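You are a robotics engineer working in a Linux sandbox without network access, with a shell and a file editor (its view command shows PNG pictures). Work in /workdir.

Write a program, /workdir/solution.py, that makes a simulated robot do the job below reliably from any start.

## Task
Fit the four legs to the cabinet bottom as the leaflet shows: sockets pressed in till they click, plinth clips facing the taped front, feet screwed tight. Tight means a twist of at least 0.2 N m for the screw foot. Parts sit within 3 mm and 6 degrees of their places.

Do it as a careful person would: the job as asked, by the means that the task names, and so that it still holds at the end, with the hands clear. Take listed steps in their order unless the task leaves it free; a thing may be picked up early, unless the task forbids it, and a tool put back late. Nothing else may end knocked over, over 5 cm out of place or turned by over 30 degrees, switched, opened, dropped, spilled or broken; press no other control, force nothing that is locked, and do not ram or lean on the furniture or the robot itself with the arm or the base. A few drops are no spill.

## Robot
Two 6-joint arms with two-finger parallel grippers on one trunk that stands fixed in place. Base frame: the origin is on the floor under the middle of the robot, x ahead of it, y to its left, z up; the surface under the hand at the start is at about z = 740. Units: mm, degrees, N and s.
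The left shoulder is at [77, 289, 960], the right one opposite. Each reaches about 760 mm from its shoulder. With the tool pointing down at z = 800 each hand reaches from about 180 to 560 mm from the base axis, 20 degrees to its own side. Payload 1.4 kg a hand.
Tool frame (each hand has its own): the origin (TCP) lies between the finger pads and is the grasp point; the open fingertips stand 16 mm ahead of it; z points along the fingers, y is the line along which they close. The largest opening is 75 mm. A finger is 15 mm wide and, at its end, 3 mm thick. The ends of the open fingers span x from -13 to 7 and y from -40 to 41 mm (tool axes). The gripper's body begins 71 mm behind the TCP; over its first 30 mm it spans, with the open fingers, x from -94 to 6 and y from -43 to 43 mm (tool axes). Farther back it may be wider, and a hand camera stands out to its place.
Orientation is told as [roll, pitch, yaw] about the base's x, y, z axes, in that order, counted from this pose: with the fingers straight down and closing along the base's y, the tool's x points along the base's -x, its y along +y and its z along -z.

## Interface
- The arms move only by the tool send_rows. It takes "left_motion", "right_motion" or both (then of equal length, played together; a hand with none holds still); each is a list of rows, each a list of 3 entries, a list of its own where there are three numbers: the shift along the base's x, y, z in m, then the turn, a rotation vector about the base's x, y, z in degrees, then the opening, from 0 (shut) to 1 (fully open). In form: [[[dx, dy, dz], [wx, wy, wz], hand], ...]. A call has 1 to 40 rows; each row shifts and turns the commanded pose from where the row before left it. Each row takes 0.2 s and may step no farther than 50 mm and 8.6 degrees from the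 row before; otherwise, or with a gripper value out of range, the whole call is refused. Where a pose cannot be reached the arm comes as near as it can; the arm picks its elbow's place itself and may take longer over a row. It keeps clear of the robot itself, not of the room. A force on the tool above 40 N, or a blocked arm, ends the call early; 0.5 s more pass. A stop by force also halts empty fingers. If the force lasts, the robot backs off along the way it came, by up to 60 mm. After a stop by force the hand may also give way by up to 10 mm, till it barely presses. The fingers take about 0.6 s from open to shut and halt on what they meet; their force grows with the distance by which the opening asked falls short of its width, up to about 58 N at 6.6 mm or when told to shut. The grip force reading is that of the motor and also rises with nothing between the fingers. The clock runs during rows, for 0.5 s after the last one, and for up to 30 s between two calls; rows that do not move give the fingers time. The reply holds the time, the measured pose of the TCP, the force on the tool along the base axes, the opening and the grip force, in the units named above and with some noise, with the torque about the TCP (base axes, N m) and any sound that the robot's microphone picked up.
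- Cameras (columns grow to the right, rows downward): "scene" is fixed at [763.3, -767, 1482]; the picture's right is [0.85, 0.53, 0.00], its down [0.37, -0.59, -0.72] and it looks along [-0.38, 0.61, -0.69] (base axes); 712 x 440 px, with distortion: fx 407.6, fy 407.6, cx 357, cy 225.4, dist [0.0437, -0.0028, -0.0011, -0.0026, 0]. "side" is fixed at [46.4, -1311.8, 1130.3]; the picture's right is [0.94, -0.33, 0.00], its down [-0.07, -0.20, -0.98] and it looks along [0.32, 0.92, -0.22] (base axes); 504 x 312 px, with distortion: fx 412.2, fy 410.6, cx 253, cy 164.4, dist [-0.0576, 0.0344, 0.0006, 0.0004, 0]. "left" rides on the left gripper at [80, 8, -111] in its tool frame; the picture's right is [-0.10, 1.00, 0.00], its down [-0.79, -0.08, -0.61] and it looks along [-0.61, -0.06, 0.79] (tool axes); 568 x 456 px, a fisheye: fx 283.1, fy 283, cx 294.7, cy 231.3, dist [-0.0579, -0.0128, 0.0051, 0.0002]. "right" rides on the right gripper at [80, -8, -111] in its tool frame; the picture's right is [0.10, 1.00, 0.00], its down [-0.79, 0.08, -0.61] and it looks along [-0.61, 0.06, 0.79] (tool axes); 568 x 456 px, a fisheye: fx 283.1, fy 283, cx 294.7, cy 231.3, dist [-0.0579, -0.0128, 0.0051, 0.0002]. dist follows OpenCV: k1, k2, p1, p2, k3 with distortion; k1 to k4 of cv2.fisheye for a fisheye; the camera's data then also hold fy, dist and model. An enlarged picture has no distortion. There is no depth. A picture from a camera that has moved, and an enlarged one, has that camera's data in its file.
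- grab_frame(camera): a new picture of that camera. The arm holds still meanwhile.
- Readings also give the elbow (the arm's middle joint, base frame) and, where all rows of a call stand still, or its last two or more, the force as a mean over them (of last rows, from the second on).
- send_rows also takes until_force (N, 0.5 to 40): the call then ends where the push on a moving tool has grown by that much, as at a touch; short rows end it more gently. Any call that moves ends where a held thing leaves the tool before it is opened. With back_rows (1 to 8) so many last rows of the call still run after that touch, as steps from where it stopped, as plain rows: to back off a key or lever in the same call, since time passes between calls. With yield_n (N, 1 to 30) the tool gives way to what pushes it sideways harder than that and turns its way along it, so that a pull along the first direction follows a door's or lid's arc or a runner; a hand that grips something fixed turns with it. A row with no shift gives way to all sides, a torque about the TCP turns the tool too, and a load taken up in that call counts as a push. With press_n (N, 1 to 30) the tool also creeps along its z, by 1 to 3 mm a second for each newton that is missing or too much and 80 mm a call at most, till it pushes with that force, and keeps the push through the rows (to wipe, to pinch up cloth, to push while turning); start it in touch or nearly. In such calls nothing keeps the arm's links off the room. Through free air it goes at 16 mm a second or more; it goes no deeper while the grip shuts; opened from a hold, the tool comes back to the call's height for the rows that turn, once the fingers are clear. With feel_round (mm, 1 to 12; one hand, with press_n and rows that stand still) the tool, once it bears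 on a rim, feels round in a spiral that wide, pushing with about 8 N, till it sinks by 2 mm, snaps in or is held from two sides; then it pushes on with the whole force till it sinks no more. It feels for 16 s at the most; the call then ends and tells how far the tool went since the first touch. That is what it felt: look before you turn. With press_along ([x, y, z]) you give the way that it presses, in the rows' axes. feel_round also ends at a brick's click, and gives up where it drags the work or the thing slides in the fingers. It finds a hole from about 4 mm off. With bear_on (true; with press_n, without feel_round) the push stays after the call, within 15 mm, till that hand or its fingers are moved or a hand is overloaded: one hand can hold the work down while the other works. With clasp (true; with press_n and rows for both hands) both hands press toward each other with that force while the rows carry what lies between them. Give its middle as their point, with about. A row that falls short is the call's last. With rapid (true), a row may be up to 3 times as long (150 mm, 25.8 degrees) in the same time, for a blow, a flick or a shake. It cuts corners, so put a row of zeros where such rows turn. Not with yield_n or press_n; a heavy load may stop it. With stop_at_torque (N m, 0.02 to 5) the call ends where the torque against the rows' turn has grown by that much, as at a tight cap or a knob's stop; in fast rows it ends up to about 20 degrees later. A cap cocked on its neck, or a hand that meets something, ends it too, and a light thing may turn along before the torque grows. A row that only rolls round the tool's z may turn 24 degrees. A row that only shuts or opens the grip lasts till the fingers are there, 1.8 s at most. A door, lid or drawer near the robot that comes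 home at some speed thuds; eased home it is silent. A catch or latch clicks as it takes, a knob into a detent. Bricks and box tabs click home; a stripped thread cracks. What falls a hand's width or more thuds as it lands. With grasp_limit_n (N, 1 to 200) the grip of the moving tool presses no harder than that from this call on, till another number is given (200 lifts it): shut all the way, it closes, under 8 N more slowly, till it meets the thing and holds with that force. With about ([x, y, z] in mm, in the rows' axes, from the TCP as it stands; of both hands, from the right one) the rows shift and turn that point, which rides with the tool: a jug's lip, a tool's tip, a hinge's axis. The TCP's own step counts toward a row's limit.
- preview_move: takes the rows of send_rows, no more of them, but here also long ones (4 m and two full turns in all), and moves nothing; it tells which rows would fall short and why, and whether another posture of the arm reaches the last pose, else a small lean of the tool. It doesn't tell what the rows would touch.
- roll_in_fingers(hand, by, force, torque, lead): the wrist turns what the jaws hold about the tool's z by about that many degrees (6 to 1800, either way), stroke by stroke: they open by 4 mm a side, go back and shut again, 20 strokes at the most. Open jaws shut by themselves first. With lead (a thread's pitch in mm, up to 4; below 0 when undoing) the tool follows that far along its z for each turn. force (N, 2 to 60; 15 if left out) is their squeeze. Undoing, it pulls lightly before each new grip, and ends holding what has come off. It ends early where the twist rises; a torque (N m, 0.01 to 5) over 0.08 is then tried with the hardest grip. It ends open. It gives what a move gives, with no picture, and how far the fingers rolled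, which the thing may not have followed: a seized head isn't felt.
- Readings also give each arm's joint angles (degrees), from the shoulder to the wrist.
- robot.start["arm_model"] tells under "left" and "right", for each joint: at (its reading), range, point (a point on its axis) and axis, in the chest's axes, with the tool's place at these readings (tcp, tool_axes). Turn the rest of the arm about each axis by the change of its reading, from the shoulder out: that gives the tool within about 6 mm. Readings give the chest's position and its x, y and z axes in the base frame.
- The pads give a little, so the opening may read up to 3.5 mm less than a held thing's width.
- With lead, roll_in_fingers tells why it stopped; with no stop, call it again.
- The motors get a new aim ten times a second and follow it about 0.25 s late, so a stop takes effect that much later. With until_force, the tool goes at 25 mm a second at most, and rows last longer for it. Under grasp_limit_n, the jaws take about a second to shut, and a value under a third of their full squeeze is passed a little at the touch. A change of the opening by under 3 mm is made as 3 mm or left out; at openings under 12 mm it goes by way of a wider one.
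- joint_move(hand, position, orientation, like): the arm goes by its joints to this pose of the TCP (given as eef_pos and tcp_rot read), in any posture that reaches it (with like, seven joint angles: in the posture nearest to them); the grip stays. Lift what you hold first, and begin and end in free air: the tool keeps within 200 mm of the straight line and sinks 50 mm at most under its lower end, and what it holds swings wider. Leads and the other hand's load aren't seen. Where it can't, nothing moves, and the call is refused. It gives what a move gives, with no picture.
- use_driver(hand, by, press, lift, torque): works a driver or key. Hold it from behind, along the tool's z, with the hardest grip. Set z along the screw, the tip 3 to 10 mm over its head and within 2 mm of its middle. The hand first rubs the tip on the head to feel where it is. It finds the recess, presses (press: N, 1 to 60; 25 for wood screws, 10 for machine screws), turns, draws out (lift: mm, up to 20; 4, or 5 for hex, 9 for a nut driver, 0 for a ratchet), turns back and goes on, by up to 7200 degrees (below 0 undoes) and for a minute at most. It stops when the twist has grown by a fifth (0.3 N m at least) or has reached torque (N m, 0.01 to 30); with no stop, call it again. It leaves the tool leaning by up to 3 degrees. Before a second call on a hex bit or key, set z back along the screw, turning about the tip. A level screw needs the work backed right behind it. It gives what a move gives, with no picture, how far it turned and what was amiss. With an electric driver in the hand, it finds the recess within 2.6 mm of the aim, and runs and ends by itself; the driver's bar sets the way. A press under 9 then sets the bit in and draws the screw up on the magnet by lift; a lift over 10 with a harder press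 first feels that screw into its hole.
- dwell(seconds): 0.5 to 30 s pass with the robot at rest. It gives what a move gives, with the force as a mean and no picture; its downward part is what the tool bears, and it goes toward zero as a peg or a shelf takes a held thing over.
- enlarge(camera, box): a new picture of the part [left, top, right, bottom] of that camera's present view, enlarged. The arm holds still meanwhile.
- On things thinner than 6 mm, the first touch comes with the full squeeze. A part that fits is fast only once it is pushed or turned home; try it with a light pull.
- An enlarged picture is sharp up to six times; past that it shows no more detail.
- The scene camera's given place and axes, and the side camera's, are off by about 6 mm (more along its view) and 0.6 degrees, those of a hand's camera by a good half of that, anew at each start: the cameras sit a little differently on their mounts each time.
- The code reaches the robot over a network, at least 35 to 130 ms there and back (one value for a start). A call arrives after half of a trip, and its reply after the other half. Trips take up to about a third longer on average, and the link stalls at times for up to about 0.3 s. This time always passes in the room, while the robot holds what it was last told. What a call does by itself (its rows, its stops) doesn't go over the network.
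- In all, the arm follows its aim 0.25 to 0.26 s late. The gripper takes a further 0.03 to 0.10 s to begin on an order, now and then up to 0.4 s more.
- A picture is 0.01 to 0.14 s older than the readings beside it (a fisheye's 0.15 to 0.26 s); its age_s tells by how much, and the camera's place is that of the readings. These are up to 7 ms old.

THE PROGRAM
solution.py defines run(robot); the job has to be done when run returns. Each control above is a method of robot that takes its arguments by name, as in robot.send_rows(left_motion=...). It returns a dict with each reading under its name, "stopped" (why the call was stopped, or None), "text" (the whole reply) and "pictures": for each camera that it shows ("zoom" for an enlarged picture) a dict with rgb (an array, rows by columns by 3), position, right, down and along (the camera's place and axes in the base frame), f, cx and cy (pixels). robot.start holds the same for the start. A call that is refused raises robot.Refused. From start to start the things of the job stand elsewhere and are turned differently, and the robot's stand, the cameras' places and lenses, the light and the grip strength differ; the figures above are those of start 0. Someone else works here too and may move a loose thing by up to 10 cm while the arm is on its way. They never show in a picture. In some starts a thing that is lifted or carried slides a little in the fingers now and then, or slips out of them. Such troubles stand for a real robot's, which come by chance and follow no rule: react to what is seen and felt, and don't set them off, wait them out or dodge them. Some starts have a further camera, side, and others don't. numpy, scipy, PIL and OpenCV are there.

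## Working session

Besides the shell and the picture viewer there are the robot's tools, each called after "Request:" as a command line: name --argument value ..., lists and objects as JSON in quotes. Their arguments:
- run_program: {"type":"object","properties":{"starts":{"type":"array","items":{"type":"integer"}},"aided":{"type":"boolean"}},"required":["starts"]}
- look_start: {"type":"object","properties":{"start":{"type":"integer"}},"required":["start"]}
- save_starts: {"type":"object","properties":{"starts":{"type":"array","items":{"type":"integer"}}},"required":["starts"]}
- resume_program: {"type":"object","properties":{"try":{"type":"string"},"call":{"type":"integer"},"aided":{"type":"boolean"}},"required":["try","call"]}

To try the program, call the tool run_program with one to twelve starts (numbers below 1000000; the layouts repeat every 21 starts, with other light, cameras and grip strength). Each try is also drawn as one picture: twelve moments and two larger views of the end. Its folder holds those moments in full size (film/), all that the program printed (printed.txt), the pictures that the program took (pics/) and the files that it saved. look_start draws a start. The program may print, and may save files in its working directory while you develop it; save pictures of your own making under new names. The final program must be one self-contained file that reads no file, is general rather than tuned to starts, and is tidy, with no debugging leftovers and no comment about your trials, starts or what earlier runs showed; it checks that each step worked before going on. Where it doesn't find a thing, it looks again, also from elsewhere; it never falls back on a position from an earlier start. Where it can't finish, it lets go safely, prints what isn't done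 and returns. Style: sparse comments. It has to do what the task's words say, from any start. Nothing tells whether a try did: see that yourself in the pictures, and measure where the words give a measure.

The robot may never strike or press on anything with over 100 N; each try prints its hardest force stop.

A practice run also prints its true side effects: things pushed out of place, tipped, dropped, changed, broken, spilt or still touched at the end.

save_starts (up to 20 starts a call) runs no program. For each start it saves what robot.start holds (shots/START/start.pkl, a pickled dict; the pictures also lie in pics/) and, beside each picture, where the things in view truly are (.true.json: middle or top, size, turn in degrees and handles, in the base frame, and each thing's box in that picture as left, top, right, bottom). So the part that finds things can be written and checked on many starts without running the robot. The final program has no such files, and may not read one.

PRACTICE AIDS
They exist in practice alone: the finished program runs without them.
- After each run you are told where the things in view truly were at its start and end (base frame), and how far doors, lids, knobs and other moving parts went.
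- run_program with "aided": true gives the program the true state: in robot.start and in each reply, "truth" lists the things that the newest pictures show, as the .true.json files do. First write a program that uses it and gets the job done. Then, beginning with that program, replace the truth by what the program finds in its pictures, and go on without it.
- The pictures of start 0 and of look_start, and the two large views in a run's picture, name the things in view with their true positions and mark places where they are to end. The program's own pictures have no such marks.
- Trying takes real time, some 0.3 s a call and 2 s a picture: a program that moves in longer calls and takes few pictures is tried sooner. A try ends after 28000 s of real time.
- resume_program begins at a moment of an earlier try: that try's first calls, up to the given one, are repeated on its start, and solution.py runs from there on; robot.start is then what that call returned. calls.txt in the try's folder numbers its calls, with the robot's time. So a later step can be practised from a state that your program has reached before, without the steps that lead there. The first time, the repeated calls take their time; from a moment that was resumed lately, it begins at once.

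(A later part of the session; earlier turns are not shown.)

```bash
cd /workdir && ls && wc -l src/*.py && cat mk.sh && cat src/a_base.py src/b_shapes.py
```

```text
__pycache__
mk.sh
pics
runs
shots
solution.py
src
start0
tools
v
   113 src/a_base.py
   198 src/b_shapes.py
   252 src/c_vision.py
   427 src/d_arm.py
    35 src/devlog.py
    27 src/e1.py
    25 src/e10.py
    15 src/e11.py
    39 src/e2.py
    39 src/e3.py
    26 src/e4.py
    40 src/e5.py
    61 src/e6.py
    34 src/e7.py
    39 src/e8.py
    45 src/e9.py
   218 src/e_find.py
   328 src/f_plan.py
   587 src/g_job.py
    36 src/kin0.py
   110 src/trace.py
  2694 total
#!/bin/bash
# mk.sh: clean build; mk.sh 'traced(robot, ...)': traced build
cd /workdir; cat src/[a-z]_*.py > solution.py
if [ -n "$1" ]; then cat src/trace.py >> solution.py; printf 'def run(robot):\n    %s\n' "$1" >> solution.py; fi; python3 -m py_compile solution.py
"""Fits four legs to a cabinet bottom: sockets, tubes, plinth clips, then feet.

Both arms are first calibrated by looking at the panel. Parts are found by fitting their
shapes to the hand cameras' pictures; a small planner chooses grasps, and set-downs where a
part has to change hands or be turned. Units: mm and radians; DEG marks degrees.
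"""
import itertools

import cv2
import numpy as np
from scipy.spatial import ConvexHull
from scipy.spatial.transform import Rotation

DEG = np.pi / 180
EX, EY, EZ = np.eye(3)
HANDS = ('left', 'right')
TABLE_Z = 740.0
BOARD_Z = TABLE_Z + 9
PANEL_Z = TABLE_Z + 18
LEGS = [(-92, -104), (92, -104), (-92, 104), (92, 104)]
TOOL_DOWN = np.diag([-1.0, 1.0, -1.0])


class Trouble(Exception):
    """A step did not work out as planned."""


class Lost(Trouble):
    """A part is no longer where it was last known to be."""

    def __init__(self, message, pose):
        super().__init__(message)
        self.pose = pose


# ---------------------------------------------------------------- poses

def norm(v):
    return float(np.linalg.norm(v))


def dot(a, b):
    return (a * b).sum(-1)


def unit(v):
    v = np.asarray(v, float)
    return v / (np.linalg.norm(v, axis=-1, keepdims=True) + 1e-12)


def wrap(angle, period=2 * np.pi):
    return (angle + period / 2) % period - period / 2


def rot(vector):
    return cv2.Rodrigues(np.array(vector, float))[0]


def rotvec(R):
    return Rotation.from_matrix(R).as_rotvec()


def frame(p=(0, 0, 0), R=None):
    M = np.eye(4)
    M[:3, 3] = p
    if R is not None:
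        M[:3, :3] = R
    return M


def turn(axis, angle):
    return frame(R=rot(axis * angle))


def level(x, y, z, yaw=0.0):
    return frame((x, y, z), rot(EZ * yaw))


def inv(M):
    return frame(-M[:3, :3].T @ M[:3, 3], M[:3, :3].T)


def apply(M, points):
    return np.asarray(points, float) @ M[:3, :3].T + M[:3, 3]


def nudge(M, step):
    """M shifted and turned about its own origin, in the outer frame's axes."""
    return frame(M[:3, 3] + step[:3], rot(step[3:]) @ M[:3, :3])


def offset(A, B):
    """The step that nudges A onto B."""
    return np.r_[B[:3, 3] - A[:3, 3], rotvec(B[:3, :3] @ A[:3, :3].T)]


def raised(M, dz):
    return frame(M[:3, 3] + EZ * dz, M[:3, :3])


def yaw_of(M):
    return float(np.arctan2(M[1, 0] - M[0, 1], M[0, 0] + M[1, 1]))


def lean_of(M):
    return float(np.arccos(np.clip(M[2, 2], -1, 1)))


def tool_pose(p, heading, tilt):
    """Fingers down, then leaned by tilt toward the heading, with the camera behind them."""
    return frame(p, rot(EZ * heading) @ rot(-EY * tilt) @ TOOL_DOWN)


# ---------------------------------------------------------------- shapes

def circle(r, z, n=40, phase=0.0):
    a = phase + np.arange(n) * 2 * np.pi / n
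    return np.c_[r * np.cos(a), r * np.sin(a), np.full(n, float(z))]


def hexagon(across, z):
    """Two of the flats face along x."""
    return circle(across / np.sqrt(3), z, 6, 30 * DEG)


def rounded(width, depth, r, z):
    points = []
    for k, (sx, sy) in enumerate(((1, 1), (-1, 1), (-1, -1), (1, -1))):
        for a in (k + np.linspace(0, 1, 5)) * np.pi / 2:
            points.append((sx * (width / 2 - r) + r * np.cos(a), sy * (depth / 2 - r) + r * np.sin(a), z))
    return np.array(points)


def rectangle(x0, x1, y0, y1, z):
    return np.array([(x0, y0, z), (x1, y0, z), (x1, y1, z), (x0, y1, z)], float)


def box(x0, x1, y0, y1, z0, z1):
    return np.r_[rectangle(x0, x1, y0, y1, z0), rectangle(x0, x1, y0, y1, z1)]


class Shape:
    """A union of convex pieces, with points sampled along the edges that show in pictures."""

    def __init__(self, colour=None, spacing=2.5, roughness=0.0):
        self.colour, self.spacing, self.roughness = colour, spacing, roughness
        self.pieces, self.samples = [], []

    def solid(self, *loops):
        self.pieces.append(np.vstack(loops))

    def edge(self, a, b, normal_a, normal_b, smooth=False):
        count = max(1, round(norm(b - a) / self.spacing))
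        for t in (np.arange(count) + 0.5) / count:
            self.samples.append(np.r_[a + t * (b - a), unit(b - a), normal_a, normal_b, smooth])

    def skin(self, loops, first=True, last=True):
        """Edges of the surface through these loops; first and last close it with flat caps."""
        loops = list(loops)
        if first:
            loops.insert(0, 0 * loops[0] + loops[0].mean(0))
        if last:
            loops.append(0 * loops[-1] + loops[-1].mean(0))
        L = np.array(loops)
        N = np.roll(L, -1, 1)
        normals = unit(np.cross(N[1:] - L[:-1], L[1:] - N[:-1]))
        for i, j in np.ndindex(normals.shape[:2]):
            bend = normals[i, j] @ normals[i, j - 1]
            if bend < 0.9999:
                self.edge(L[i, j], L[i + 1, j], normals[i, j - 1], normals[i, j], bend > 0.7)
            if i:
                self.edge(L[i, j], N[i, j], normals[i - 1, j], normals[i, j], normals[i - 1, j] @ normals[i, j] > 0.95)

    def done(self):
        planes, self.firsts = [], []
        for piece in self.pieces:
            self.firsts.append(sum(map(len, planes)))
            equations = ConvexHull(piece).equations
            planes.append(equations[np.unique(equations.round(4), axis=0, return_index=True)[1]])
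        self.planes = np.vstack(planes)
        self.corners = np.vstack(self.pieces)
        self.centre = (self.corners.min(0) + self.corners.max(0)) / 2
        self.radius = np.linalg.norm(self.corners - self.centre, axis=1).max()
        if self.samples:
            S = np.array(self.samples)
            S = S[self.distance(S[:, :3]) > -0.3]
            self.points, self.tangents, self.normal_a, self.normal_b = (S[:, i:i + 3] for i in (0, 3, 6, 9))
            self.smooth = S[:, 12] > 0
        return self

    def distance(self, points):
        """A lower bound of each point's distance to the shape; negative inside."""
        d = points @ self.planes[:, :3].T + self.planes[:, 3]
        return np.maximum.reduceat(d, self.firsts, axis=-1).min(-1)

    def hides(self, eye, points, grow=0.0):
        """Which of the sight lines from eye to the points run through the shape."""
        rays = points - eye
        out = np.zeros(len(points), bool)
        t = np.clip(rays @ (self.centre - eye) / (rays ** 2).sum(1), 0, 1)
        near = np.linalg.norm(eye + rays * t[:, None] - self.centre, axis=1) < self.radius + abs(grow)
        if near.any():
            slope = rays[near] @ self.planes[:, :3].T + 1e-12
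            t = (grow - self.planes[:, :3] @ eye - self.planes[:, 3]) / slope
            enter = np.maximum.reduceat(np.where(slope < 0, t, 0), self.firsts, axis=1)
            leave = np.minimum.reduceat(np.where(slope > 0, t, 1), self.firsts, axis=1)
            out[near] = (np.maximum(enter, 0) < np.minimum(leave, 1)).any(1)
        return out

    def filling(self, step):
        """Grid points inside the shape."""
        lo, hi = self.corners.min(0), self.corners.max(0)
        axes = [np.linspace(a + 1, b - 1, max(2, int((b - a) / step) + 1)) for a, b in zip(lo, hi)]
        grid = np.stack(np.meshgrid(*axes), -1).reshape(-1, 3)
        return grid[self.distance(grid) < 0]


def socket_shape():
    """Origin under the flange; the dowels lie along y."""
    s = Shape('black')
    plate = [rounded(52, 66, 7.8, 0), rounded(52, 66, 7.8, 2.8), rounded(51.2, 65.2, 7.4, 3.2)]
    s.solid(*plate)
    s.skin(plate)
    collar = [hexagon(38.1, 3.2), hexagon(38.1, 27), hexagon(29.8, 27), hexagon(26.8, 25.5), hexagon(26.8, 3.2)]
    s.skin(collar, False, False)
    for j in range(6):
        s.solid(*[loop[[j - 1, j]] for loop in collar])
    for y in (-16, 16):
        dowel = [circle(r, z, 16) + (0, y, 0) for r, z in ((2.8, -10), (3.8, -8.5), (3.8, 0))]
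        s.solid(*dowel)
        s.skin(dowel, True, False)
    return s.done()


def tube_shape():
    """Origin at the hexagonal end."""
    s = Shape('grey')
    spigot = [hexagon(23.4, 0), hexagon(26.1, 1.5), hexagon(26.1, 24.5)]
    s.solid(*spigot)
    s.skin(spigot, True, False)
    s.solid(circle(16, 24.5, 20), circle(16, 78, 20))
    s.solid(circle(14, 78, 20), circle(14, 96, 20))
    s.skin([circle(16, 24.5), circle(16, 78), circle(14.1, 78), circle(14.1, 94), circle(13.1, 96)])
    return s.done()


def foot_shape():
    """Origin at the mouth of the neck; the fluted rim is taken as round."""
    s = Shape('black', roughness=0.35)
    profile = [(18.7, 0), (18.7, 27), (27.8, 34), (28.6, 34), (28.6, 44)]
    for i in (0, 1, 3):
        s.solid(circle(*profile[i], 20), circle(*profile[i + 1], 20))
    s.skin([circle(r, z) for r, z in profile])
    return s.done()


def clip_shape():
    """Origin under the middle of the ring; the plate faces -y."""
    s = Shape('orange')
    wall = np.array([(16.7, 0), (20.7, 0), (20.7, 20), (16.7, 20)])
    loops = [np.c_[wall[:, 0] * np.cos(a), wall[:, 0] * np.sin(a), wall[:, 1]] for a in np.linspace(420, 120, 31) * DEG]
    s.skin(loops)
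    for i in range(0, 30, 3):
        s.solid(loops[i], loops[i + 1], loops[i + 2], loops[i + 3])
    for x, y0, y1 in ((7, -28, -18), (21.9, -31.9, -27.9)):
        s.solid(box(-x, x, y0, y1, 0, 20))
        s.skin([rectangle(-x, x, y0, y1, 0), rectangle(-x, x, y0, y1, 20)])
    return s.done()


def panel_shape():
    """Origin in the middle of the top; the tape lies toward -y."""
    s = Shape('white', 6.0)
    s.solid(box(-132, 132, -150, 150, -18, 0))
    top = rectangle(-132, 132, -149, 150, 0)
    for a, b in zip(top, np.roll(top, -1, 0)):
        outward = unit(np.cross(b - a, EZ))
        s.edge(a, b, EZ, outward)
        s.edge(a - 18 * EZ, b - 18 * EZ, outward, -EZ)
    holes = [circle(4, 0, 16) + (x, y + d, 0) for (x, y), d in itertools.product(LEGS, (-16, 16))]
    for loop in [rectangle(-50, 50, -144, -120, 0)] + holes:
        for a, b in zip(loop, np.roll(loop, -1, 0)):
            s.edge(a, b, EZ, unit(EZ - 0.01 * unit(np.cross(b - a, EZ))))
    return s.done()


# z, far edge in x, and the inner and outer face's distance from the pad
FINGER_SECTIONS = [(-74, -94, 4, 28), (-51.5, -94, 4.1, 23), (-35.1, -54.2, 3.1, 16.2), (-17.5, -33.7, 1, 8.9),
                   (-7.5, -24.7, 0.5, 6.3), (5.5, -13.1, 0, 4.3), (13.5, -5.3, 0, 2.8)]


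def finger_shape(sides, gap=0.0):
    """Fingers in tool axes, with their pads this far apart."""
    s = Shape('black')
    for side in sides:
        loops = [rectangle(x, 6, *sorted((side * (gap / 2 + inner), side * (gap / 2 + outer))), z)
                 for z, x, inner, outer in FINGER_SECTIONS]
        for pair in zip(loops, loops[1:]):
            s.solid(*pair)
        s.skin(loops[2:], False, True)
    return s.done()


def palm_shape():
    s = Shape()
    s.solid(box(-96, 7, -45, 45, -87, -61))
    s.solid(box(-94, -70, -25, 25, -112, -87))
    s.solid(circle(31, -87, 12) - EX * 44, circle(31, -200, 12) - EX * 44)
    return s.done()
```

```bash
cd /workdir && cat src/c_vision.py src/d_arm.py
```

```text
# ---------------------------------------------------------------- pictures

def camera_pose(picture):
    u, _, vt = np.linalg.svd(np.array([picture['right'], picture['down'], picture['along']], float).T)
    return frame(picture['position'], u @ vt)


def ramp(x, lo, hi):
    return np.clip((x - lo) / (hi - lo), 0, 1)


class Body:
    def __init__(self, shape, pose):
        self.shape, self.pose = shape, pose


class View:
    """A picture, the camera's pose, and the bodies that ride with the camera (in its frame)."""

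    def __init__(self, picture, pose, gain=(1, 1, 1), riders=()):
        self.pose, self.riders = pose, list(riders)
        self.focal = np.array([picture['f'], picture.get('fy', picture['f'])], float)
        self.centre = np.array([picture['cx'], picture['cy']], float)
        self.model, self.dist = picture.get('model'), picture.get('dist')
        self.raw = np.asarray(picture['rgb'])
        self.size = np.array(self.raw.shape[1::-1])
        self.balance(gain)

    def balance(self, gain):
        self.rgb = cv2.GaussianBlur(self.raw.astype(np.float32), (0, 0), 0.7) * np.float32(gain)
        red, green, blue = self.rgb[::4, ::4].transpose(2, 0, 1)
        wood = (red > 1.2 * blue + 4) & (red < 1.6 * green) & (red > green)
        self.wood = float(np.percentile(green[wood], 70)) if wood.mean() > 0.03 else 0.65 * float(np.percentile(green, 85))

    def pixels(self, X):
        """Pixels of points given in the camera's frame."""
        if self.model == 'fisheye':
            r = np.hypot(X[..., 0], X[..., 1]) + 1e-9
            a = np.arctan2(r, X[..., 2])
            k, a2 = self.dist, a * a
            u = X[..., :2] * (a * (1 + a2 * (k[0] + a2 * (k[1] + a2 * (k[2] + a2 * k[3])))) / r)[..., None]
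        else:
            u = X[..., :2] / np.maximum(X[..., 2:], 1e-3)
        return u * self.focal + self.centre

    def project(self, points):
        """Pixels of base-frame points, and which of them lie in the picture."""
        X = apply(inv(self.pose), points)
        uv = self.pixels(X)
        ahead = X[..., 2] > 0.45 * np.linalg.norm(X, axis=-1)
        return uv, ahead & (uv > 3).all(-1) & (uv < self.size - 4).all(-1)

    def colours(self, uv, image=None):
        uv = uv.astype(np.float32)
        return cv2.remap(self.rgb if image is None else image, uv[..., 0], uv[..., 1], cv2.INTER_LINEAR,
                         borderMode=cv2.BORDER_REPLICATE)

    def likeness(self, rgb, colour):
        """How well each colour fits the named one, from 0 to 1."""
        red, green, blue = np.moveaxis(rgb, -1, 0)
        warm = (red - blue) / (red + blue + 12)
        light = green / self.wood
        if colour == 'orange':
            return ramp((red - green) / (red + green + 10), 0.19, 0.28)
        if colour == 'yellow':
            return ramp((np.minimum(red, green) - blue) / (green + 10), 0.35, 0.5) * ramp(green / (red + 1), 0.9, 0.98)
        if colour == 'white':
            return ramp(warm, 0.14, 0.07) * ramp(light, 0.75, 1.05)
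        plain = ramp(warm + 0.17 * light, 0.27, 0.19) * ramp(warm, -0.26, -0.17)
        if colour == 'grey in any light':
            return ramp(warm + 0.17 * np.minimum(light, 1), 0.37, 0.26) * ramp(warm, -0.3, -0.2) * ramp(light, 0.02, 0.08)
        if colour == 'grey':
            return plain * ramp(light, 0.08, 0.2) * ramp(light, 1.5, 1.2)
        return np.maximum(ramp(light, 0.3, 0.18), plain * ramp(light, 0.65, 0.42))

    def placed(self, body):
        return self.pose @ body.pose if body in self.riders else body.pose

    def hidden(self, points, bodies, but=None, grow=0.6):
        out = np.zeros(len(points), bool)
        for body in itertools.chain(self.riders, bodies):
            if body is not but:
                back = inv(self.placed(body))
                out |= body.shape.hides(apply(back, self.pose[:3, 3]), apply(back, points), grow)
        return out


class Edges:
    """The edges of one body as one view should show them, and what the picture has across each."""

    def __init__(self, view, body, others, reach):
        self.view, self.body = view, body
        shape, M = body.shape, view.placed(body)
        eye = apply(inv(M), view.pose[:3, 3])
        sight = unit(eye - shape.points)
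        a, b = (sight * shape.normal_a).sum(1), (sight * shape.normal_b).sum(1)
        contour = a * b <= 0
        index = np.flatnonzero(contour | ((np.minimum(a, b) > 0.12) & ~shape.smooth))
        world = apply(M, shape.points[index])
        keep = view.project(world)[1] & ~shape.hides(eye, shape.points[index], -0.25)
        keep[keep] = ~view.hidden(world[keep], others, body)
        index = index[keep]
        self.count = len(index)
        if not self.count:
            return
        self.points = P = shape.points[index]
        outward = unit(np.cross(shape.tangents[index], sight[index]))
        first, second = shape.normal_a[index], shape.normal_b[index]
        facing = second - first * dot(first, second)[:, None] if shape.colour == 'white' else first + second
        outward *= np.where((outward * facing).sum(1) < 0, -1, 1)[:, None]
        self.outer = contour[index] & ~shape.hides(eye, eye + (P + 0.8 * outward - eye) * 3)
        if shape.colour == 'white':
            self.outer = (second[:, 2] > 0.5) | (self.outer & (first[:, 2] > 0.5))
        # Faces that are seen at a slant mirror the light, those that face upward most of all.
        glancing = (0.55, 0) if view.model else (0.85, 0.45)
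        self.shiny = ~shape.smooth[index] & np.any([(c > 0) & (c < np.where(n @ M[2, :3] > 0.7, *glancing))
                                                    for c, n in ((a[index], first), (b[index], second))], 0)
        self.uv, ahead, aside = view.project(apply(M, np.array([P, P + 0.1 * shape.tangents[index], P + 0.1 * outward])))[0]
        along = unit(ahead - self.uv)
        self.normal = along[:, ::-1] * (1, -1)
        self.normal *= np.where(((aside - self.uv) * self.normal).sum(1) < 0, -1, 1)[:, None]
        self.scale = float(np.median(np.linalg.norm(aside - self.uv, axis=1))) * 10
        self.clear = np.minimum(1, np.linalg.norm(ahead - self.uv, axis=1) * 10 * shape.spacing / 2.5)
        self.measure(along, int(np.ceil(reach * self.scale)) + 5)

    def measure(self, along, half):
        view, colour = self.view, self.body.shape.colour
        self.steps = np.arange(-half, half + 1.0)
        line = self.uv[:, None] + self.steps[:, None] * self.normal[:, None]
        rgb = sum(view.colours(line + k * along[:, None]) for k in (-1, 0, 1)) / 3
        slope = np.gradient(rgb, axis=1)
        like = view.likeness(rgb, colour)
        inside, outside = np.roll(like, 3, 1), np.roll(like, -3, 1)
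        if colour == 'grey' and view.model is None:
            inside = np.maximum(inside, 0.8 * np.roll(view.likeness(rgb, 'grey in any light'), 3, 1))
        size = np.linalg.norm(slope, axis=2) / 1.73
        if colour == 'white':
            size, gate = np.maximum(-slope[..., 2], 0), 0.3 + 0.7 * inside
        else:
            change = ramp(slope.sum(2), -1, 1) if colour == 'black' else 1 - 0.6 * np.minimum(inside, outside)
            gate = np.where(self.outer[:, None], (0.15 + 0.85 * inside) * (0.2 + 0.8 * change),
                            0.6 * np.minimum(inside, outside))
            if colour == 'black':
                gate[self.shiny] = np.maximum(gate, np.where(self.outer[:, None], 0.6, 0.6 * np.maximum(inside, outside)))[self.shiny]
        before, after = np.roll(size, 1, 1), np.roll(size, -1, 1)
        peak = (size > before) & (size >= after) & (abs(self.steps) < half - 2)
        contrast = (size / (2.0 + 0.03 * rgb.mean(2))) ** 2
        self.strength = peak * gate * contrast / (1 + contrast) * (0.7 + 0.3 * size / (size.max(1, keepdims=True) + 1e-6))
        self.place = self.steps + peak * 0.5 * (after - before) / np.maximum(2 * size - before - after, 1e-6)

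    def best_shift(self, reach):
        """The shift in the picture that lays most edges on something."""
        span = reach * self.scale
        step = max(1.0, span / 12)
        grid = np.arange(-span, span + 0.1, step)
        shifts = np.stack(np.meshgrid(grid, grid), -1).reshape(-1, 2)
        width = 2 * int(step + 0.7) + 1
        wide = cv2.blur(cv2.dilate(self.strength.astype(np.float32), np.ones((1, width))), (width, 1))
        columns = np.clip(np.rint(self.normal @ shifts.T - self.steps[0]).astype(int), 0, len(self.steps) - 1)
        votes = self.clear @ np.take_along_axis(wide, columns, 1)
        return shifts[np.argmax(votes * (1 - 0.1 * (shifts ** 2).sum(1) / span ** 2))]

    def match(self, window, shift=(0, 0)):
        expected = self.normal @ shift
        self.window = max((window + self.body.shape.roughness) * self.scale, 1.2)
        merit = self.strength * np.exp(-0.5 * ((self.place - expected[:, None]) / self.window) ** 2)
        pick = (np.arange(self.count), merit.argmax(1))
        self.found = self.place[pick]
        self.weight = self.strength[pick] * (abs(self.found - expected) < 2.5 * self.window) * self.clear

    def linearise(self):
        """Residuals in pixels, and their slopes for steps of the body and of the camera."""
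        view, M = self.view, self.view.placed(self.body)
        world = apply(M, self.points)
        X = apply(inv(view.pose), world)
        uv = view.pixels(np.array([X, X + 0.01 * EX, X + 0.01 * EY, X + 0.01 * EZ]))
        slope = ((uv[1:] - uv[0]) * self.normal).sum(2).T * 100
        residual = ((uv[0] - self.uv) * self.normal).sum(1) - self.found
        if self.body in view.riders:
            return residual, np.c_[slope, np.cross(X - self.body.pose[:3, 3], slope)], None
        slope = slope @ view.pose[:3, :3].T
        return (residual, np.c_[slope, np.cross(world - M[:3, 3], slope)],
                -np.c_[slope, np.cross(world - view.pose[:3, 3], slope)])

    def support(self):
        """The weight of the outline that lies on an edge of the picture, of the whole outline, and all edges' merit."""
        near = np.exp(-0.5 * (self.place / max(0.9, (0.45 + self.body.shape.roughness) * self.scale)) ** 2)
        found = np.minimum(1, np.where(self.outer, 1.4, 2.2) * (self.strength * near).max(1))
        weight = self.clear * self.outer
        return weight @ found, weight.sum(), self.clear @ (found - 0.15)


def slack(xy, z, lean, yaw):
    """Prior information from the spreads of a pose, in mm and degrees."""
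    return np.diag(1 / np.array([xy, xy, z, lean * DEG, lean * DEG, yaw * DEG]) ** 2)


def slack_along(R, shifts, turns):
    """The same, for spreads along and about the axes of R."""
    axes = np.kron(np.eye(2), R)
    return axes @ np.diag(1 / np.r_[shifts, np.array(turns) * DEG] ** 2) @ axes.T


def all_edges(views, targets, others, reach):
    riders = {body for view in views for body in view.riders}
    blockers = [body for body in dict.fromkeys([*targets, *others]) if body not in riders]
    sets = [Edges(view, body, blockers, reach) for view in views for body in targets
            if body in view.riders or body not in riders]
    return [edges for edges in sets if edges.count > 5]


def rate(views, body, others=()):
    """The share of the body's outline that the views show, and a merit to choose between poses by."""
    found, whole, merit = np.sum([(0, 0, 0)] + [edges.support() for edges in all_edges(views, [body], others, 1)], 0)
    return found / (whole + 4), merit


def fit(views, targets, loose, others=(), reach=5.0, finest=0.4):
    """Moves the loose bodies and views so that the targets' edges lie on those of the pictures.

    loose maps each to its prior information. Returns the information of each after the fit.
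    """
    index = {thing: slice(6 * i, 6 * i + 6) for i, thing in enumerate(loose)}
    first = {thing: thing.pose for thing in loose}
    windows = [reach * 0.4]
    while windows[-1] > finest * 1.01:
        windows.append(max(finest, windows[-1] * 0.55))
    for stage, window in enumerate(windows + [finest]):
        sets = all_edges(views, targets, others, reach * 1.3 if stage == 0 else window * 2.5)
        for edges in sets:
            edges.match(window, edges.best_shift(reach) if stage == 0 and reach > 1.5 else (0, 0))
        for step in range(4):
            H, g = np.zeros((6 * len(loose),) * 2), np.zeros(6 * len(loose))
            for thing, prior in loose.items():
                H[index[thing], index[thing]] = prior
                g[index[thing]] = prior @ offset(first[thing], thing.pose)
            for edges in sets:
                residual, by_body, by_view = edges.linearise()
                width = edges.window * (4 if step == 0 and stage == 0 else 0.6)
                weight = edges.weight / (1 + (residual / width) ** 2) / (0.5 * edges.window) ** 2
                slopes = [(index[t], J) for t, J in ((edges.body, by_body), (edges.view, by_view))
                          if t in loose and J is not None]
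                for rows, A in slopes:
                    g[rows] += A.T @ (weight * residual)
                    for columns, B in slopes:
                        H[rows, columns] += A.T @ (weight[:, None] * B)
            change = -np.linalg.solve(H, g)
            for thing in loose:
                thing.pose = nudge(thing.pose, change[index[thing]])
    return {thing: H[rows, rows] for thing, rows in index.items()}


# ---------------------------------------------------------------- the arms

FULL_OPENING = 75.0
FINGERS = {side: finger_shape([side]) for side in (-1, 1)}
PALM = palm_shape()
PANEL = panel_shape()
JOINTS = [0, 1, 3, 4, 5, 6]


class Chain:
    """Kinematics of one arm as its motors tell them."""

    def __init__(self, model, chest):
        self.rest = np.array(model['at'])[JOINTS] * DEG
        self.limits = np.array(model['range'])[JOINTS] * DEG
        self.points = np.array(model['point'])[JOINTS] + chest
        self.axes = unit(np.array(model['axis'])[JOINTS])
        u, _, vt = np.linalg.svd(np.array(model['tool_axes']).T)
        self.tool = frame(np.array(model['tcp']) + chest, u @ vt)
        P, A = self.points, self.axes
        wrist = P[5] + A[5] * ((P[4] - P[5]) @ A[5])
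        self.wrist = apply(inv(self.tool), wrist)
        self.base = P[0]
        self.shoulder = (norm((P[1] - P[0])[:2]), P[1][2])
        self.links = (norm(P[2] - P[1]), norm(P[3] - P[2]), norm(wrist - P[3]))
        self.signs, self.zero = np.ones(6), np.zeros(6)
        at_rest = self.solve(self.tool)[0]
        self.signs = np.sign(np.diag(self.solve(np.array([self.forward(self.rest + 0.01 * e) for e in np.eye(6)]))[0] - at_rest))
        self.zero = self.rest - self.signs * at_rest

    def forward(self, q, joints=False):
        M, points, axes = np.eye(4), [], []
        for p, a, angle in zip(self.points, self.axes, q - self.rest):
            points.append(M[:3, :3] @ p + M[:3, 3])
            axes.append(M[:3, :3] @ a)
            R = rot(a * angle)
            M = M @ frame(p - R @ p, R)
        return (M @ self.tool, np.array(points), np.array(axes)) if joints else M @ self.tool
< truncated lines 291-371 >
...me(e[6:9], rot(e[9:12]))
        return self.base_error(e) @ C

    @staticmethod
    def base_error(e):
        middle = np.array([450, 0, PANEL_Z])
        return frame(middle + e[:3], rot(e[3:6])) @ frame(-middle)

    def pose(self):
        return self.true_camera(self.reading(), self.play) @ inv(self.camera)

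    def reading_for(self, M, play=None):
        """What the motors have to read for the tool to be truly at M."""
        reading = self.chain.forward(self.joints_for(M)[0])
        for _ in range(3):
            now = self.play_after(self.chain.solve(reading)[0]) if play is None else play
            reading = nudge(reading, offset(self.true_camera(reading, now) @ inv(self.camera), M))
        return reading

    def joints_for(self, M):
        """Joint readings for a stack of true poses, and how far in mm each is from the arm's limits."""
        e = self.errors
        flange = inv(self.base_error(e)) @ M @ self.camera @ inv(self.camera @ frame(e[6:9], rot(e[9:12])))
        q, spare = self.chain.solve(flange, 15 * DEG)
        q = q - e[12:18]
        room = np.minimum(q - self.chain.limits[:, 0], self.chain.limits[:, 1] - q) - self.MARGINS
        return q, np.minimum(spare - 6, 2 * room.min(-1) / DEG)

    def pose_at(self, q):
        e = self.errors
        return (self.base_error(e) @ self.chain.forward(q + e[12:18]) @ self.camera @ frame(e[6:9], rot(e[9:12]))
                @ inv(self.camera))

    def within_reach(self, M):
        q, room = self.joints_for(M)
        return M if room > 0 else self.pose_at(q)

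    def held(self):
        """The load's pose in tool axes."""
        return self.camera @ self.load.pose

    def carrying(self, pose):
        """The tool's pose that brings the load to this one."""
        return pose @ inv(self.held())

    def misfit(self):
        return np.median([norm(offset(self.true_camera(reading, play), C)[:3]) for reading, play, C, _ in self.sights])

    def calibrate(self, view, information):
        """Takes in where the camera truly was for this view."""
        spread = np.linalg.inv(information) + np.linalg.inv(slack(0.25, 0.25, 0.05, 0.05))
        self.sights.append((view.reading, view.play, view.pose, np.linalg.cholesky(np.linalg.inv(spread)).T))

        def misses(x):
            return np.concatenate([L @ offset(self.true_camera(reading, play, x * self.SPREADS), C)
                                   for reading, play, C, L in self.sights])

        x = self.errors / self.SPREADS
        for _ in range(2):
            r = misses(x)
            J = np.array([misses(x + 1e-3 * e) - r for e in np.eye(len(x))]).T * 1e3
            weight = np.ones(len(r))
            for _ in range(4):
                step = -np.linalg.solve(J.T @ (weight[:, None] * J) + np.eye(len(x)), J.T @ (weight * r) + x)
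                weight = np.repeat(1 / (1 + ((r + J @ step).reshape(-1, 6) ** 2).mean(1) / 9), 6)
            x = x + step
        self.errors = x * self.SPREADS

    def find_fingers(self, views):
        """Corrects the camera's place on the hand from how the open fingers show."""
        hand = Body(finger_shape((-1, 1), FULL_OPENING), inv(self.camera))
        for view in views:
            view.riders = [hand, Body(PALM, hand.pose)]
        fit(views, [hand], {hand: slack(6, 8, 0.05, 0.05)}, reach=8)
        self.camera = inv(hand.pose)
        for view in views:
            view.riders = self.riders()

    def riders(self):
        back = inv(self.camera)
        bodies = [Body(FINGERS[side], back @ frame((0, side * self.width() / 2, 0))) for side in (-1, 1)]
        return bodies + [Body(PALM, back)] + ([self.load] if self.load else [])

    def look(self, points=None, margin=10):
        """A new view: the whole picture, or the part with these points enlarged."""
        pose = self.true_camera(self.reading(), self.play)
        if points is None:
            picture = self.link.call('grab_frame', camera=self.name)['pictures'][self.name]
        else:
            whole = self.link.whole[self.name]
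            uv = whole.pixels(apply(inv(pose), points))
            half = min(max(np.ptp(uv, axis=0).max() / 2 + margin, 48), 150)
            middle = np.clip((uv.min(0) + uv.max(0)) / 2, half, whole.size - half - 1)
            corners = np.rint(np.r_[middle - half, middle + half]).astype(int)
            picture = self.link.call('enlarge', camera=self.name, box=corners.tolist())['pictures']['zoom']
        view = View(picture, pose, self.gain, self.riders())
        view.reading, view.play = self.reading(), self.play
        return view

    def queue(self, commands, wait=0):
        """Adds rows that command these joint angles, then rows that stand still. Nothing moves before send."""
        steps = []
        for q in commands:
            q = np.clip(q, *self.chain.limits.T)
            step = offset(self.chain.forward(self.command), self.chain.forward(q))
            count = int(max(norm(step[:3]) / 48, norm(step[3:]) / (8.4 * DEG))) + 1
            steps += [step / count] * count
            self.command = q
            self.trail.append(q)
        self.rows += [[(step[:3] / 1000).tolist(), (step[3:] / DEG).tolist(), self.opening / FULL_OPENING]
                      for step in steps + [np.zeros(6)] * wait]
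        return self

    def send(self, wait=1, free=True, **options):
        """Plays the queued rows and tells whether they were stopped; free means that they end touching nothing."""
        rows, trail, stopped = self.queue([], wait).rows, self.trail, None
        self.rows, self.trail = [], []
        while rows and not stopped:
            stopped = self.link.call('send_rows', **{self.name + '_motion': rows[:40]}, **options)['stopped']
            rows = rows[40:]
        self.aim = self.chain.solve(self.reading())[0]
        if len(trail) > 2:
            self.track(self.aim - (trail[-1] - trail[-3]))
        self.track(self.aim)
        if stopped:
            self.heading = np.zeros(6)
        if stopped or free:
            self.command = self.q + self.lag()
        if self.load and self.width() < self.grasp.width - 12:
            pose, self.load = self.pose() @ self.held(), None
            raise Lost('it slipped out of the fingers', pose)
        if stopped and free:
            raise Trouble(stopped)
        return bool(stopped)

    def lag(self):
        """How far friction keeps each joint behind its command."""
        return self.heading * (self.FRICTION + self.LOADED_FRICTION * abs(np.sin(self.aim[1])))

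    def follow(self, path, force=None, point=None, twist=0.0):
        """Queues these joint readings, leading each joint by its friction and by what a force and a twist take."""
        for q in path:
            self.heading, self.aim = np.clip(self.heading + (q - self.aim) / (0.08 * DEG), -1, 1), q
            self.queue([q + self.lag() + (0 if force is None else self.lead(q, force, point, twist))])
        return self

    def sweep(self, path):
        """Queues a smooth move through a list of joint readings."""
        path = np.array([self.aim, *path])
        dense = np.vstack([np.linspace(a, b, 3, endpoint=False) for a, b in zip(path, path[1:])] + [path[-1:]])
        poses = [self.chain.forward(q) for q in dense]
        gaps = [offset(a, b) for a, b in zip(poses, poses[1:])]
        length = np.r_[0, np.cumsum([max(norm(g[:3]) / 42, norm(g[3:]) / (7.6 * DEG), 1e-6) for g in gaps])]
        count = int(length[-1] + 2.6)
        speed = np.minimum(1, np.minimum(np.arange(count) + 1, count - np.arange(count)) / 2.5)
        marks = np.cumsum(speed) / speed.sum() * length[-1]
        return self.follow(np.array([np.interp(marks, length, column) for column in dense.T]).T)

    def glide(self, M, speed=12.0):
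        """Queues a straight move of the tool to M, at about speed mm a row."""
        start = self.chain.forward(self.aim)
        step = offset(start, self.reading_for(self.within_reach(M)))
        count = int(max(norm(step[:3]) / speed, norm(step[3:]) / (5 * DEG))) + 1
        return self.follow(self.chain.solve(np.array([nudge(start, step * (i + 1) / count) for i in range(count)]))[0])

    def jacobian(self, q, point):
        """How a point of the tool moves, and the tool turns, with each joint."""
        M, P, A = self.chain.forward(q, True)
        return np.c_[np.cross(A, apply(M, point) - P), A].T

    def settle(self, M, point=(0, 0, 0), within=0.8, tries=4):
        """Corrects until this point of the tool is where M has it."""
        for _ in range(tries):
            now = self.pose()
            miss, twist = apply(M, point) - apply(now, point), offset(now, M)[3:]
            straight = norm(twist) < 0.8 * DEG
            if norm(miss[:2]) < within and abs(miss[2]) < 1.5 and straight:
                return
            J = self.jacobian(self.q, point)
            step = np.r_[np.linalg.solve(J[:3, :3], miss), 0, 0, 0] if straight else np.linalg.solve(J, np.r_[miss, twist])
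            step[abs(step) * np.linalg.norm(J[:3] + 100 * J[3:], axis=0) < 0.25] = 0
            self.follow([self.q + step * min(1, 3 * DEG / (abs(step).max() + 1e-9))]).send(2)

    def lead(self, q, force, point, twist=0.0):
        """How far the joints must be led for this point of the tool to push with a force (N) and a twist (N m).

        Where that would be too much for the wrist, the push is slanted toward the fingers' line.
        """
        J = self.jacobian(q, point)
        lever, force = J[:3, 3] / 1000, np.array(force, float)
        excess = lever @ force - np.clip(lever @ force, -self.MOST_WRIST_TORQUE, self.MOST_WRIST_TORQUE)
        force[:2] -= excess * lever[:2] / (lever[:2] @ lever[:2] + 1e-9)
        return J.T @ np.r_[force / 1000, 0, 0, twist] / self.STIFFNESS

    def bear(self, force, point=(0, 0, 0), twist=0.0, rows=3):
        """Queues a push from where the tool stands."""
        goal = self.aim + self.lag() + self.lead(self.aim, force, point, twist)
        return self.queue(np.linspace(self.command, goal, rows + 1)[1:])

    def relax(self):
        self.heading = np.zeros(6)
        return self.bear((0, 0, 0), rows=1 + int(abs(self.command - self.aim).max() / (3 * DEG)))

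    def grip(self, width):
        self.opening = width
        return self.queue([], 2)


class Link:
    """The robot, with its newest readings and the sounds heard."""

    def __init__(self, robot):
        self.robot, self.reply, self.heard = robot, robot.start, ''
        self.whole = {name: View(robot.start['pictures'][name], np.eye(4)) for name in HANDS}

    def call(self, name, **arguments):
        try:
            reply = getattr(self.robot, name)(**arguments)
        except self.robot.Refused as refusal:
            raise Trouble(f'{name} was refused: {refusal}') from refusal
        if 'left_eef_pos' in reply:
            self.reply = reply
        self.heard += str(reply.get('heard') or '')
        return reply


# ---------------------------------------------------------------- the panel

def white_gain(rgb):
    white = np.median(rgb.reshape(-1, 3), 0) + 1e-3
    return white[1] / white


def plan_view(view, colour, points, bodies=()):
    """How well the colour fits at each of a grid of points; nan where it can't be seen."""
    uv, seen = view.project(points)
    values = view.likeness(view.colours(uv), colour)
    seen &= view.colours(uv).max(-1) > 6
    seen[seen] = ~view.hidden(points[seen], bodies, grow=2)
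    return np.where(seen, values, np.nan)


def find_panel(view, near=(450, 0), within=220):
    """The panel's rough pose: a white rectangle with yellow tape along one short side."""
    cell = 5.0
    xs, ys = np.arange(100, 900, cell), np.arange(-450, 450, cell)
    grid = np.stack([*np.meshgrid(xs, ys), np.full((len(ys), len(xs)), PANEL_Z)], -1)
    yellow = np.nan_to_num(plan_view(view, 'yellow', grid)).astype(np.float32)
    white = np.nan_to_num(plan_view(view, 'white', grid) + yellow - 0.5).astype(np.float32)
    patch = np.stack(np.meshgrid(*[np.arange(-48, 49) * cell] * 2), -1)
    best, allowed = (0, None), np.hypot(xs - near[0], ys[:, None] - near[1]) < within
    for yaw, size in itertools.product(np.arange(0, 360, 4) * DEG, (0.92, 1.0, 1.08)):
        x, y = np.moveaxis(patch @ rot(EZ * yaw)[:2, :2] / size, -1, 0)
        out = np.maximum(abs(x) - 132, abs(y) - 150)
        outline = (out < 0) * (0.3 + 0.7 * (out > -25)) - 1.0 * ((out > 3) & (out < 25))
        tape = 3.0 * ((abs(x) < 55) & (abs(y + 132) < 18))
        score = allowed * (cv2.filter2D(white, -1, np.float32(outline)) + cv2.filter2D(yellow, -1, np.float32(tape)))
        row, column = np.unravel_index(score.argmax(), score.shape)
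        if score[row, column] > best[0]:
            best = (score[row, column], level(xs[column], ys[row], PANEL_Z, yaw))
    if best[1] is None:
        raise Trouble('the panel does not show')
    return best[1]


def sight_panel(view, panel, others=(), rough=False):
    """Corrects the view's pose from the panel's edges; returns the share found and the information."""
    start, best = view.pose, (0, view.pose, None)
    for reach in ((40, 20, 60) if rough else (0, 15, 40)):
        view.pose = start
        if reach:
            fit([view], [panel], {view: slack(12, 12, 4, 4)}, others, reach, 2.5)
        information = fit([view], [panel], {view: slack(15, 15, 5, 5)}, others, 6)
        share = rate([view], panel, others)[0]
        if share > best[0]:
            best = (share, view.pose, information[view])
        if best[0] > 0.8:
            break
    view.pose = best[1]
    return best[0], best[2]


def panel_poses(arm, panel, count, clear):
    """Postures, as unlike each other as may be, from which the camera sees most of the panel."""
    rng = np.random.default_rng(0)
    middle = panel.pose[:3, 3]
    marks = apply(panel.pose, PANEL.points[::6])
    probe, options = arm.link.whole[arm.name], []
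    probe.riders = arm.riders()
    for _ in range(1500):
        p = middle + rng.uniform((-220, -160, 130), (80, 160, 210)) + EY * arm.side * 70
        M = tool_pose(p, rng.uniform(-130, 130) * DEG, rng.uniform(-25, 55) * DEG) @ turn(EX, rng.uniform(-12, 12) * DEG)
        q, room = arm.joints_for(M)
        probe.pose = M @ arm.camera
        if room < 8 or probe.pose[2, 3] < PANEL_Z + 150 or p[0] < 300 or arm.side * p[1] < -40 or not clear(M):
            continue
        uv, seen = probe.project(marks)
        if (seen & (uv[:, 1] > 15) & ~probe.hidden(marks, ())).mean() > 0.7:
            options.append(q)
    chosen = [arm.q]
    while options and len(chosen) <= count:
        gaps = np.linalg.norm((np.array(options)[:, None] - chosen) * (0.7, 1, 1, 1, 1, 0.6), axis=2).min(1)
        chosen.append(options.pop(int(gaps.argmax())))
    tour = [chosen.pop(0)]
    while chosen:
        tour.append(chosen.pop(int(np.argmin([abs(q - tour[-1]).max() for q in chosen]))))
    return tour[1:]
```

```bash
cd /workdir && sed -n 36,125p src/d_arm.py
```

```text
            R = rot(a * angle)
            M = M @ frame(p - R @ p, R)
        return (M @ self.tool, np.array(points), np.array(axes)) if joints else M @ self.tool

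    def solve(self, M, bend=0.0):
        """Joint angles for a stack of poses, with the elbow bent at least so far, and the reach in mm left unused."""
        x, z = M[..., :3, 0], M[..., :3, 2]
        wrist = M[..., :3, :3] @ self.wrist + M[..., :3, 3]
        d = wrist - self.base
        swing = np.arctan2(d[..., 1], d[..., 0])
        out = np.stack([np.cos(swing), np.sin(swing), 0 * swing], -1)
        across = np.cross(EZ, out)
        pitch = np.arctan2(dot(z, out), z[..., 2]) % (2 * np.pi)
        upper, fore, drop = self.links
        r = dot(d, out) - self.shoulder[0] - drop * np.sin(pitch)
        h = wrist[..., 2] - self.shoulder[1] - drop * np.cos(pitch)
        span = np.hypot(r, h)
        elbow = np.arccos(np.clip((span ** 2 - upper ** 2 - fore ** 2) / (2 * upper * fore), -1, np.cos(bend)))
        lift = np.arctan2(r, h) - np.arctan2(fore * np.sin(elbow), upper + fore * np.cos(elbow))
        hinge = unit(np.cross(across, z))
        roll = np.arctan2(dot(np.cross(hinge, x), z), dot(hinge, x))
        angles = np.stack([swing, lift, elbow, pitch - lift - elbow, np.arcsin(np.clip(dot(z, across), -1, 1)), roll], -1)
        return self.zero + self.signs * angles, upper + fore - span


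class Arm:
    """One arm with its camera. Poses are true ones, through a calibration against the panel."""

    SPREADS = np.r_[30, 30, 8, np.array([1.0, 1.0, 5.0]) * DEG,            # base
                    0.8, 0.8, 0.8, np.full(3, 0.5 * DEG),                  # camera
                    np.array([0.1, 1.5, 1.5, 4, 3, 5]) * DEG,              # joint zeros
                    np.array([0.08, 0.08, 0.5, 0.5]) * DEG,                # sag per N m
                    np.array([0.04, 0.05, 0.05]) * DEG, 1.5, 1.5, 1.5]     # play, link lengths
    PLAY = np.array([0.14, 0.05, 0.05]) * DEG
    STIFFNESS = np.array([80.0, 80, 80, 10, 10, 10])
    FRICTION = np.array([0.13, 0.2, 0.2, 0.24, 0.28, 0.2]) * DEG
    LOADED_FRICTION = np.array([0, 0.4, 0, 0, 0, 0]) * DEG                 # more, with the upper arm level
    LOOSE_JOINTS = [0, 4, 5]
    MARGINS = np.array([3, 3, 3, 2.5, 12, 4]) * DEG
    MOST_WRIST_TORQUE = 2.4

    def __init__(self, link, name):
        self.link, self.name = link, name
        self.side = 1 if name == 'left' else -1
        self.chain = Chain(link.reply['arm_model'][name], np.array(link.reply['chest position']))
        self.camera = inv(self.reading()) @ camera_pose(link.reply['pictures'][name])
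        self.errors, self.sights, self.gain = np.zeros(len(self.SPREADS)), [], np.ones(3)
        self.q = self.aim = self.command = self.chain.solve(self.reading())[0]
        self.heading, self.play = np.zeros(6), np.zeros(3)
        self.rows, self.trail = [], []
        self.opening = FULL_OPENING
        self.load = self.grasp = None

    def reading(self):
        reply = self.link.reply
        R = Rotation.from_euler('xyz', reply[self.name + '_tcp_rot'], degrees=True).as_matrix()
        return frame(reply[self.name + '_eef_pos'], R @ TOOL_DOWN)

    def width(self):
        return self.link.reply[self.name + '_gripper_width']

    def twist(self):
        """The torque with which the work resists a clockwise turn."""
        return self.link.reply[self.name + '_ft_torque'][2]

    def track(self, q):
        self.play = self.play_after(q)
        self.q = q

    def play_after(self, q):
        return np.clip(self.play + (q - self.q)[self.LOOSE_JOINTS] / self.PLAY, -1, 1)

    def true_camera(self, reading, play, errors=None):
        e = self.errors if errors is None else errors
        q = self.chain.solve(reading)[0]
        M, P, A = self.chain.forward(q, True)
        weights = np.array([14, 10, 8, 9]) / 1000
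        centres = np.array([(P[1] + P[2]) / 2, (P[2] + P[3]) / 2, (P[3] + P[4]) / 2, apply(M, (-30, 0, -110))])
        moments = [A[j] @ np.cross(weights[j - 1:] @ (centres[j - 1:] - P[j]), -EZ) for j in range(1, 5)]
        q = q + e[12:18]
        q[1:5] += e[18:22] * (moments - np.array([10, 5, 0, 0]))
        q[self.LOOSE_JOINTS] += (e[22:25] - self.PLAY) * play
        stretch = frame(e[25:28] @ unit(P[2:5] - P[1:4]))
        C = stretch @ self.chain.forward(q) @ inv(M) @ reading @ self.camera @ frame(e[6:9], rot(e[9:12]))
        return self.base_error(e) @ C

    @staticmethod
    def base_error(e):
        middle = np.array([450, 0, PANEL_Z])
        return frame(middle + e[:3], rot(e[3:6])) @ frame(-middle)
```

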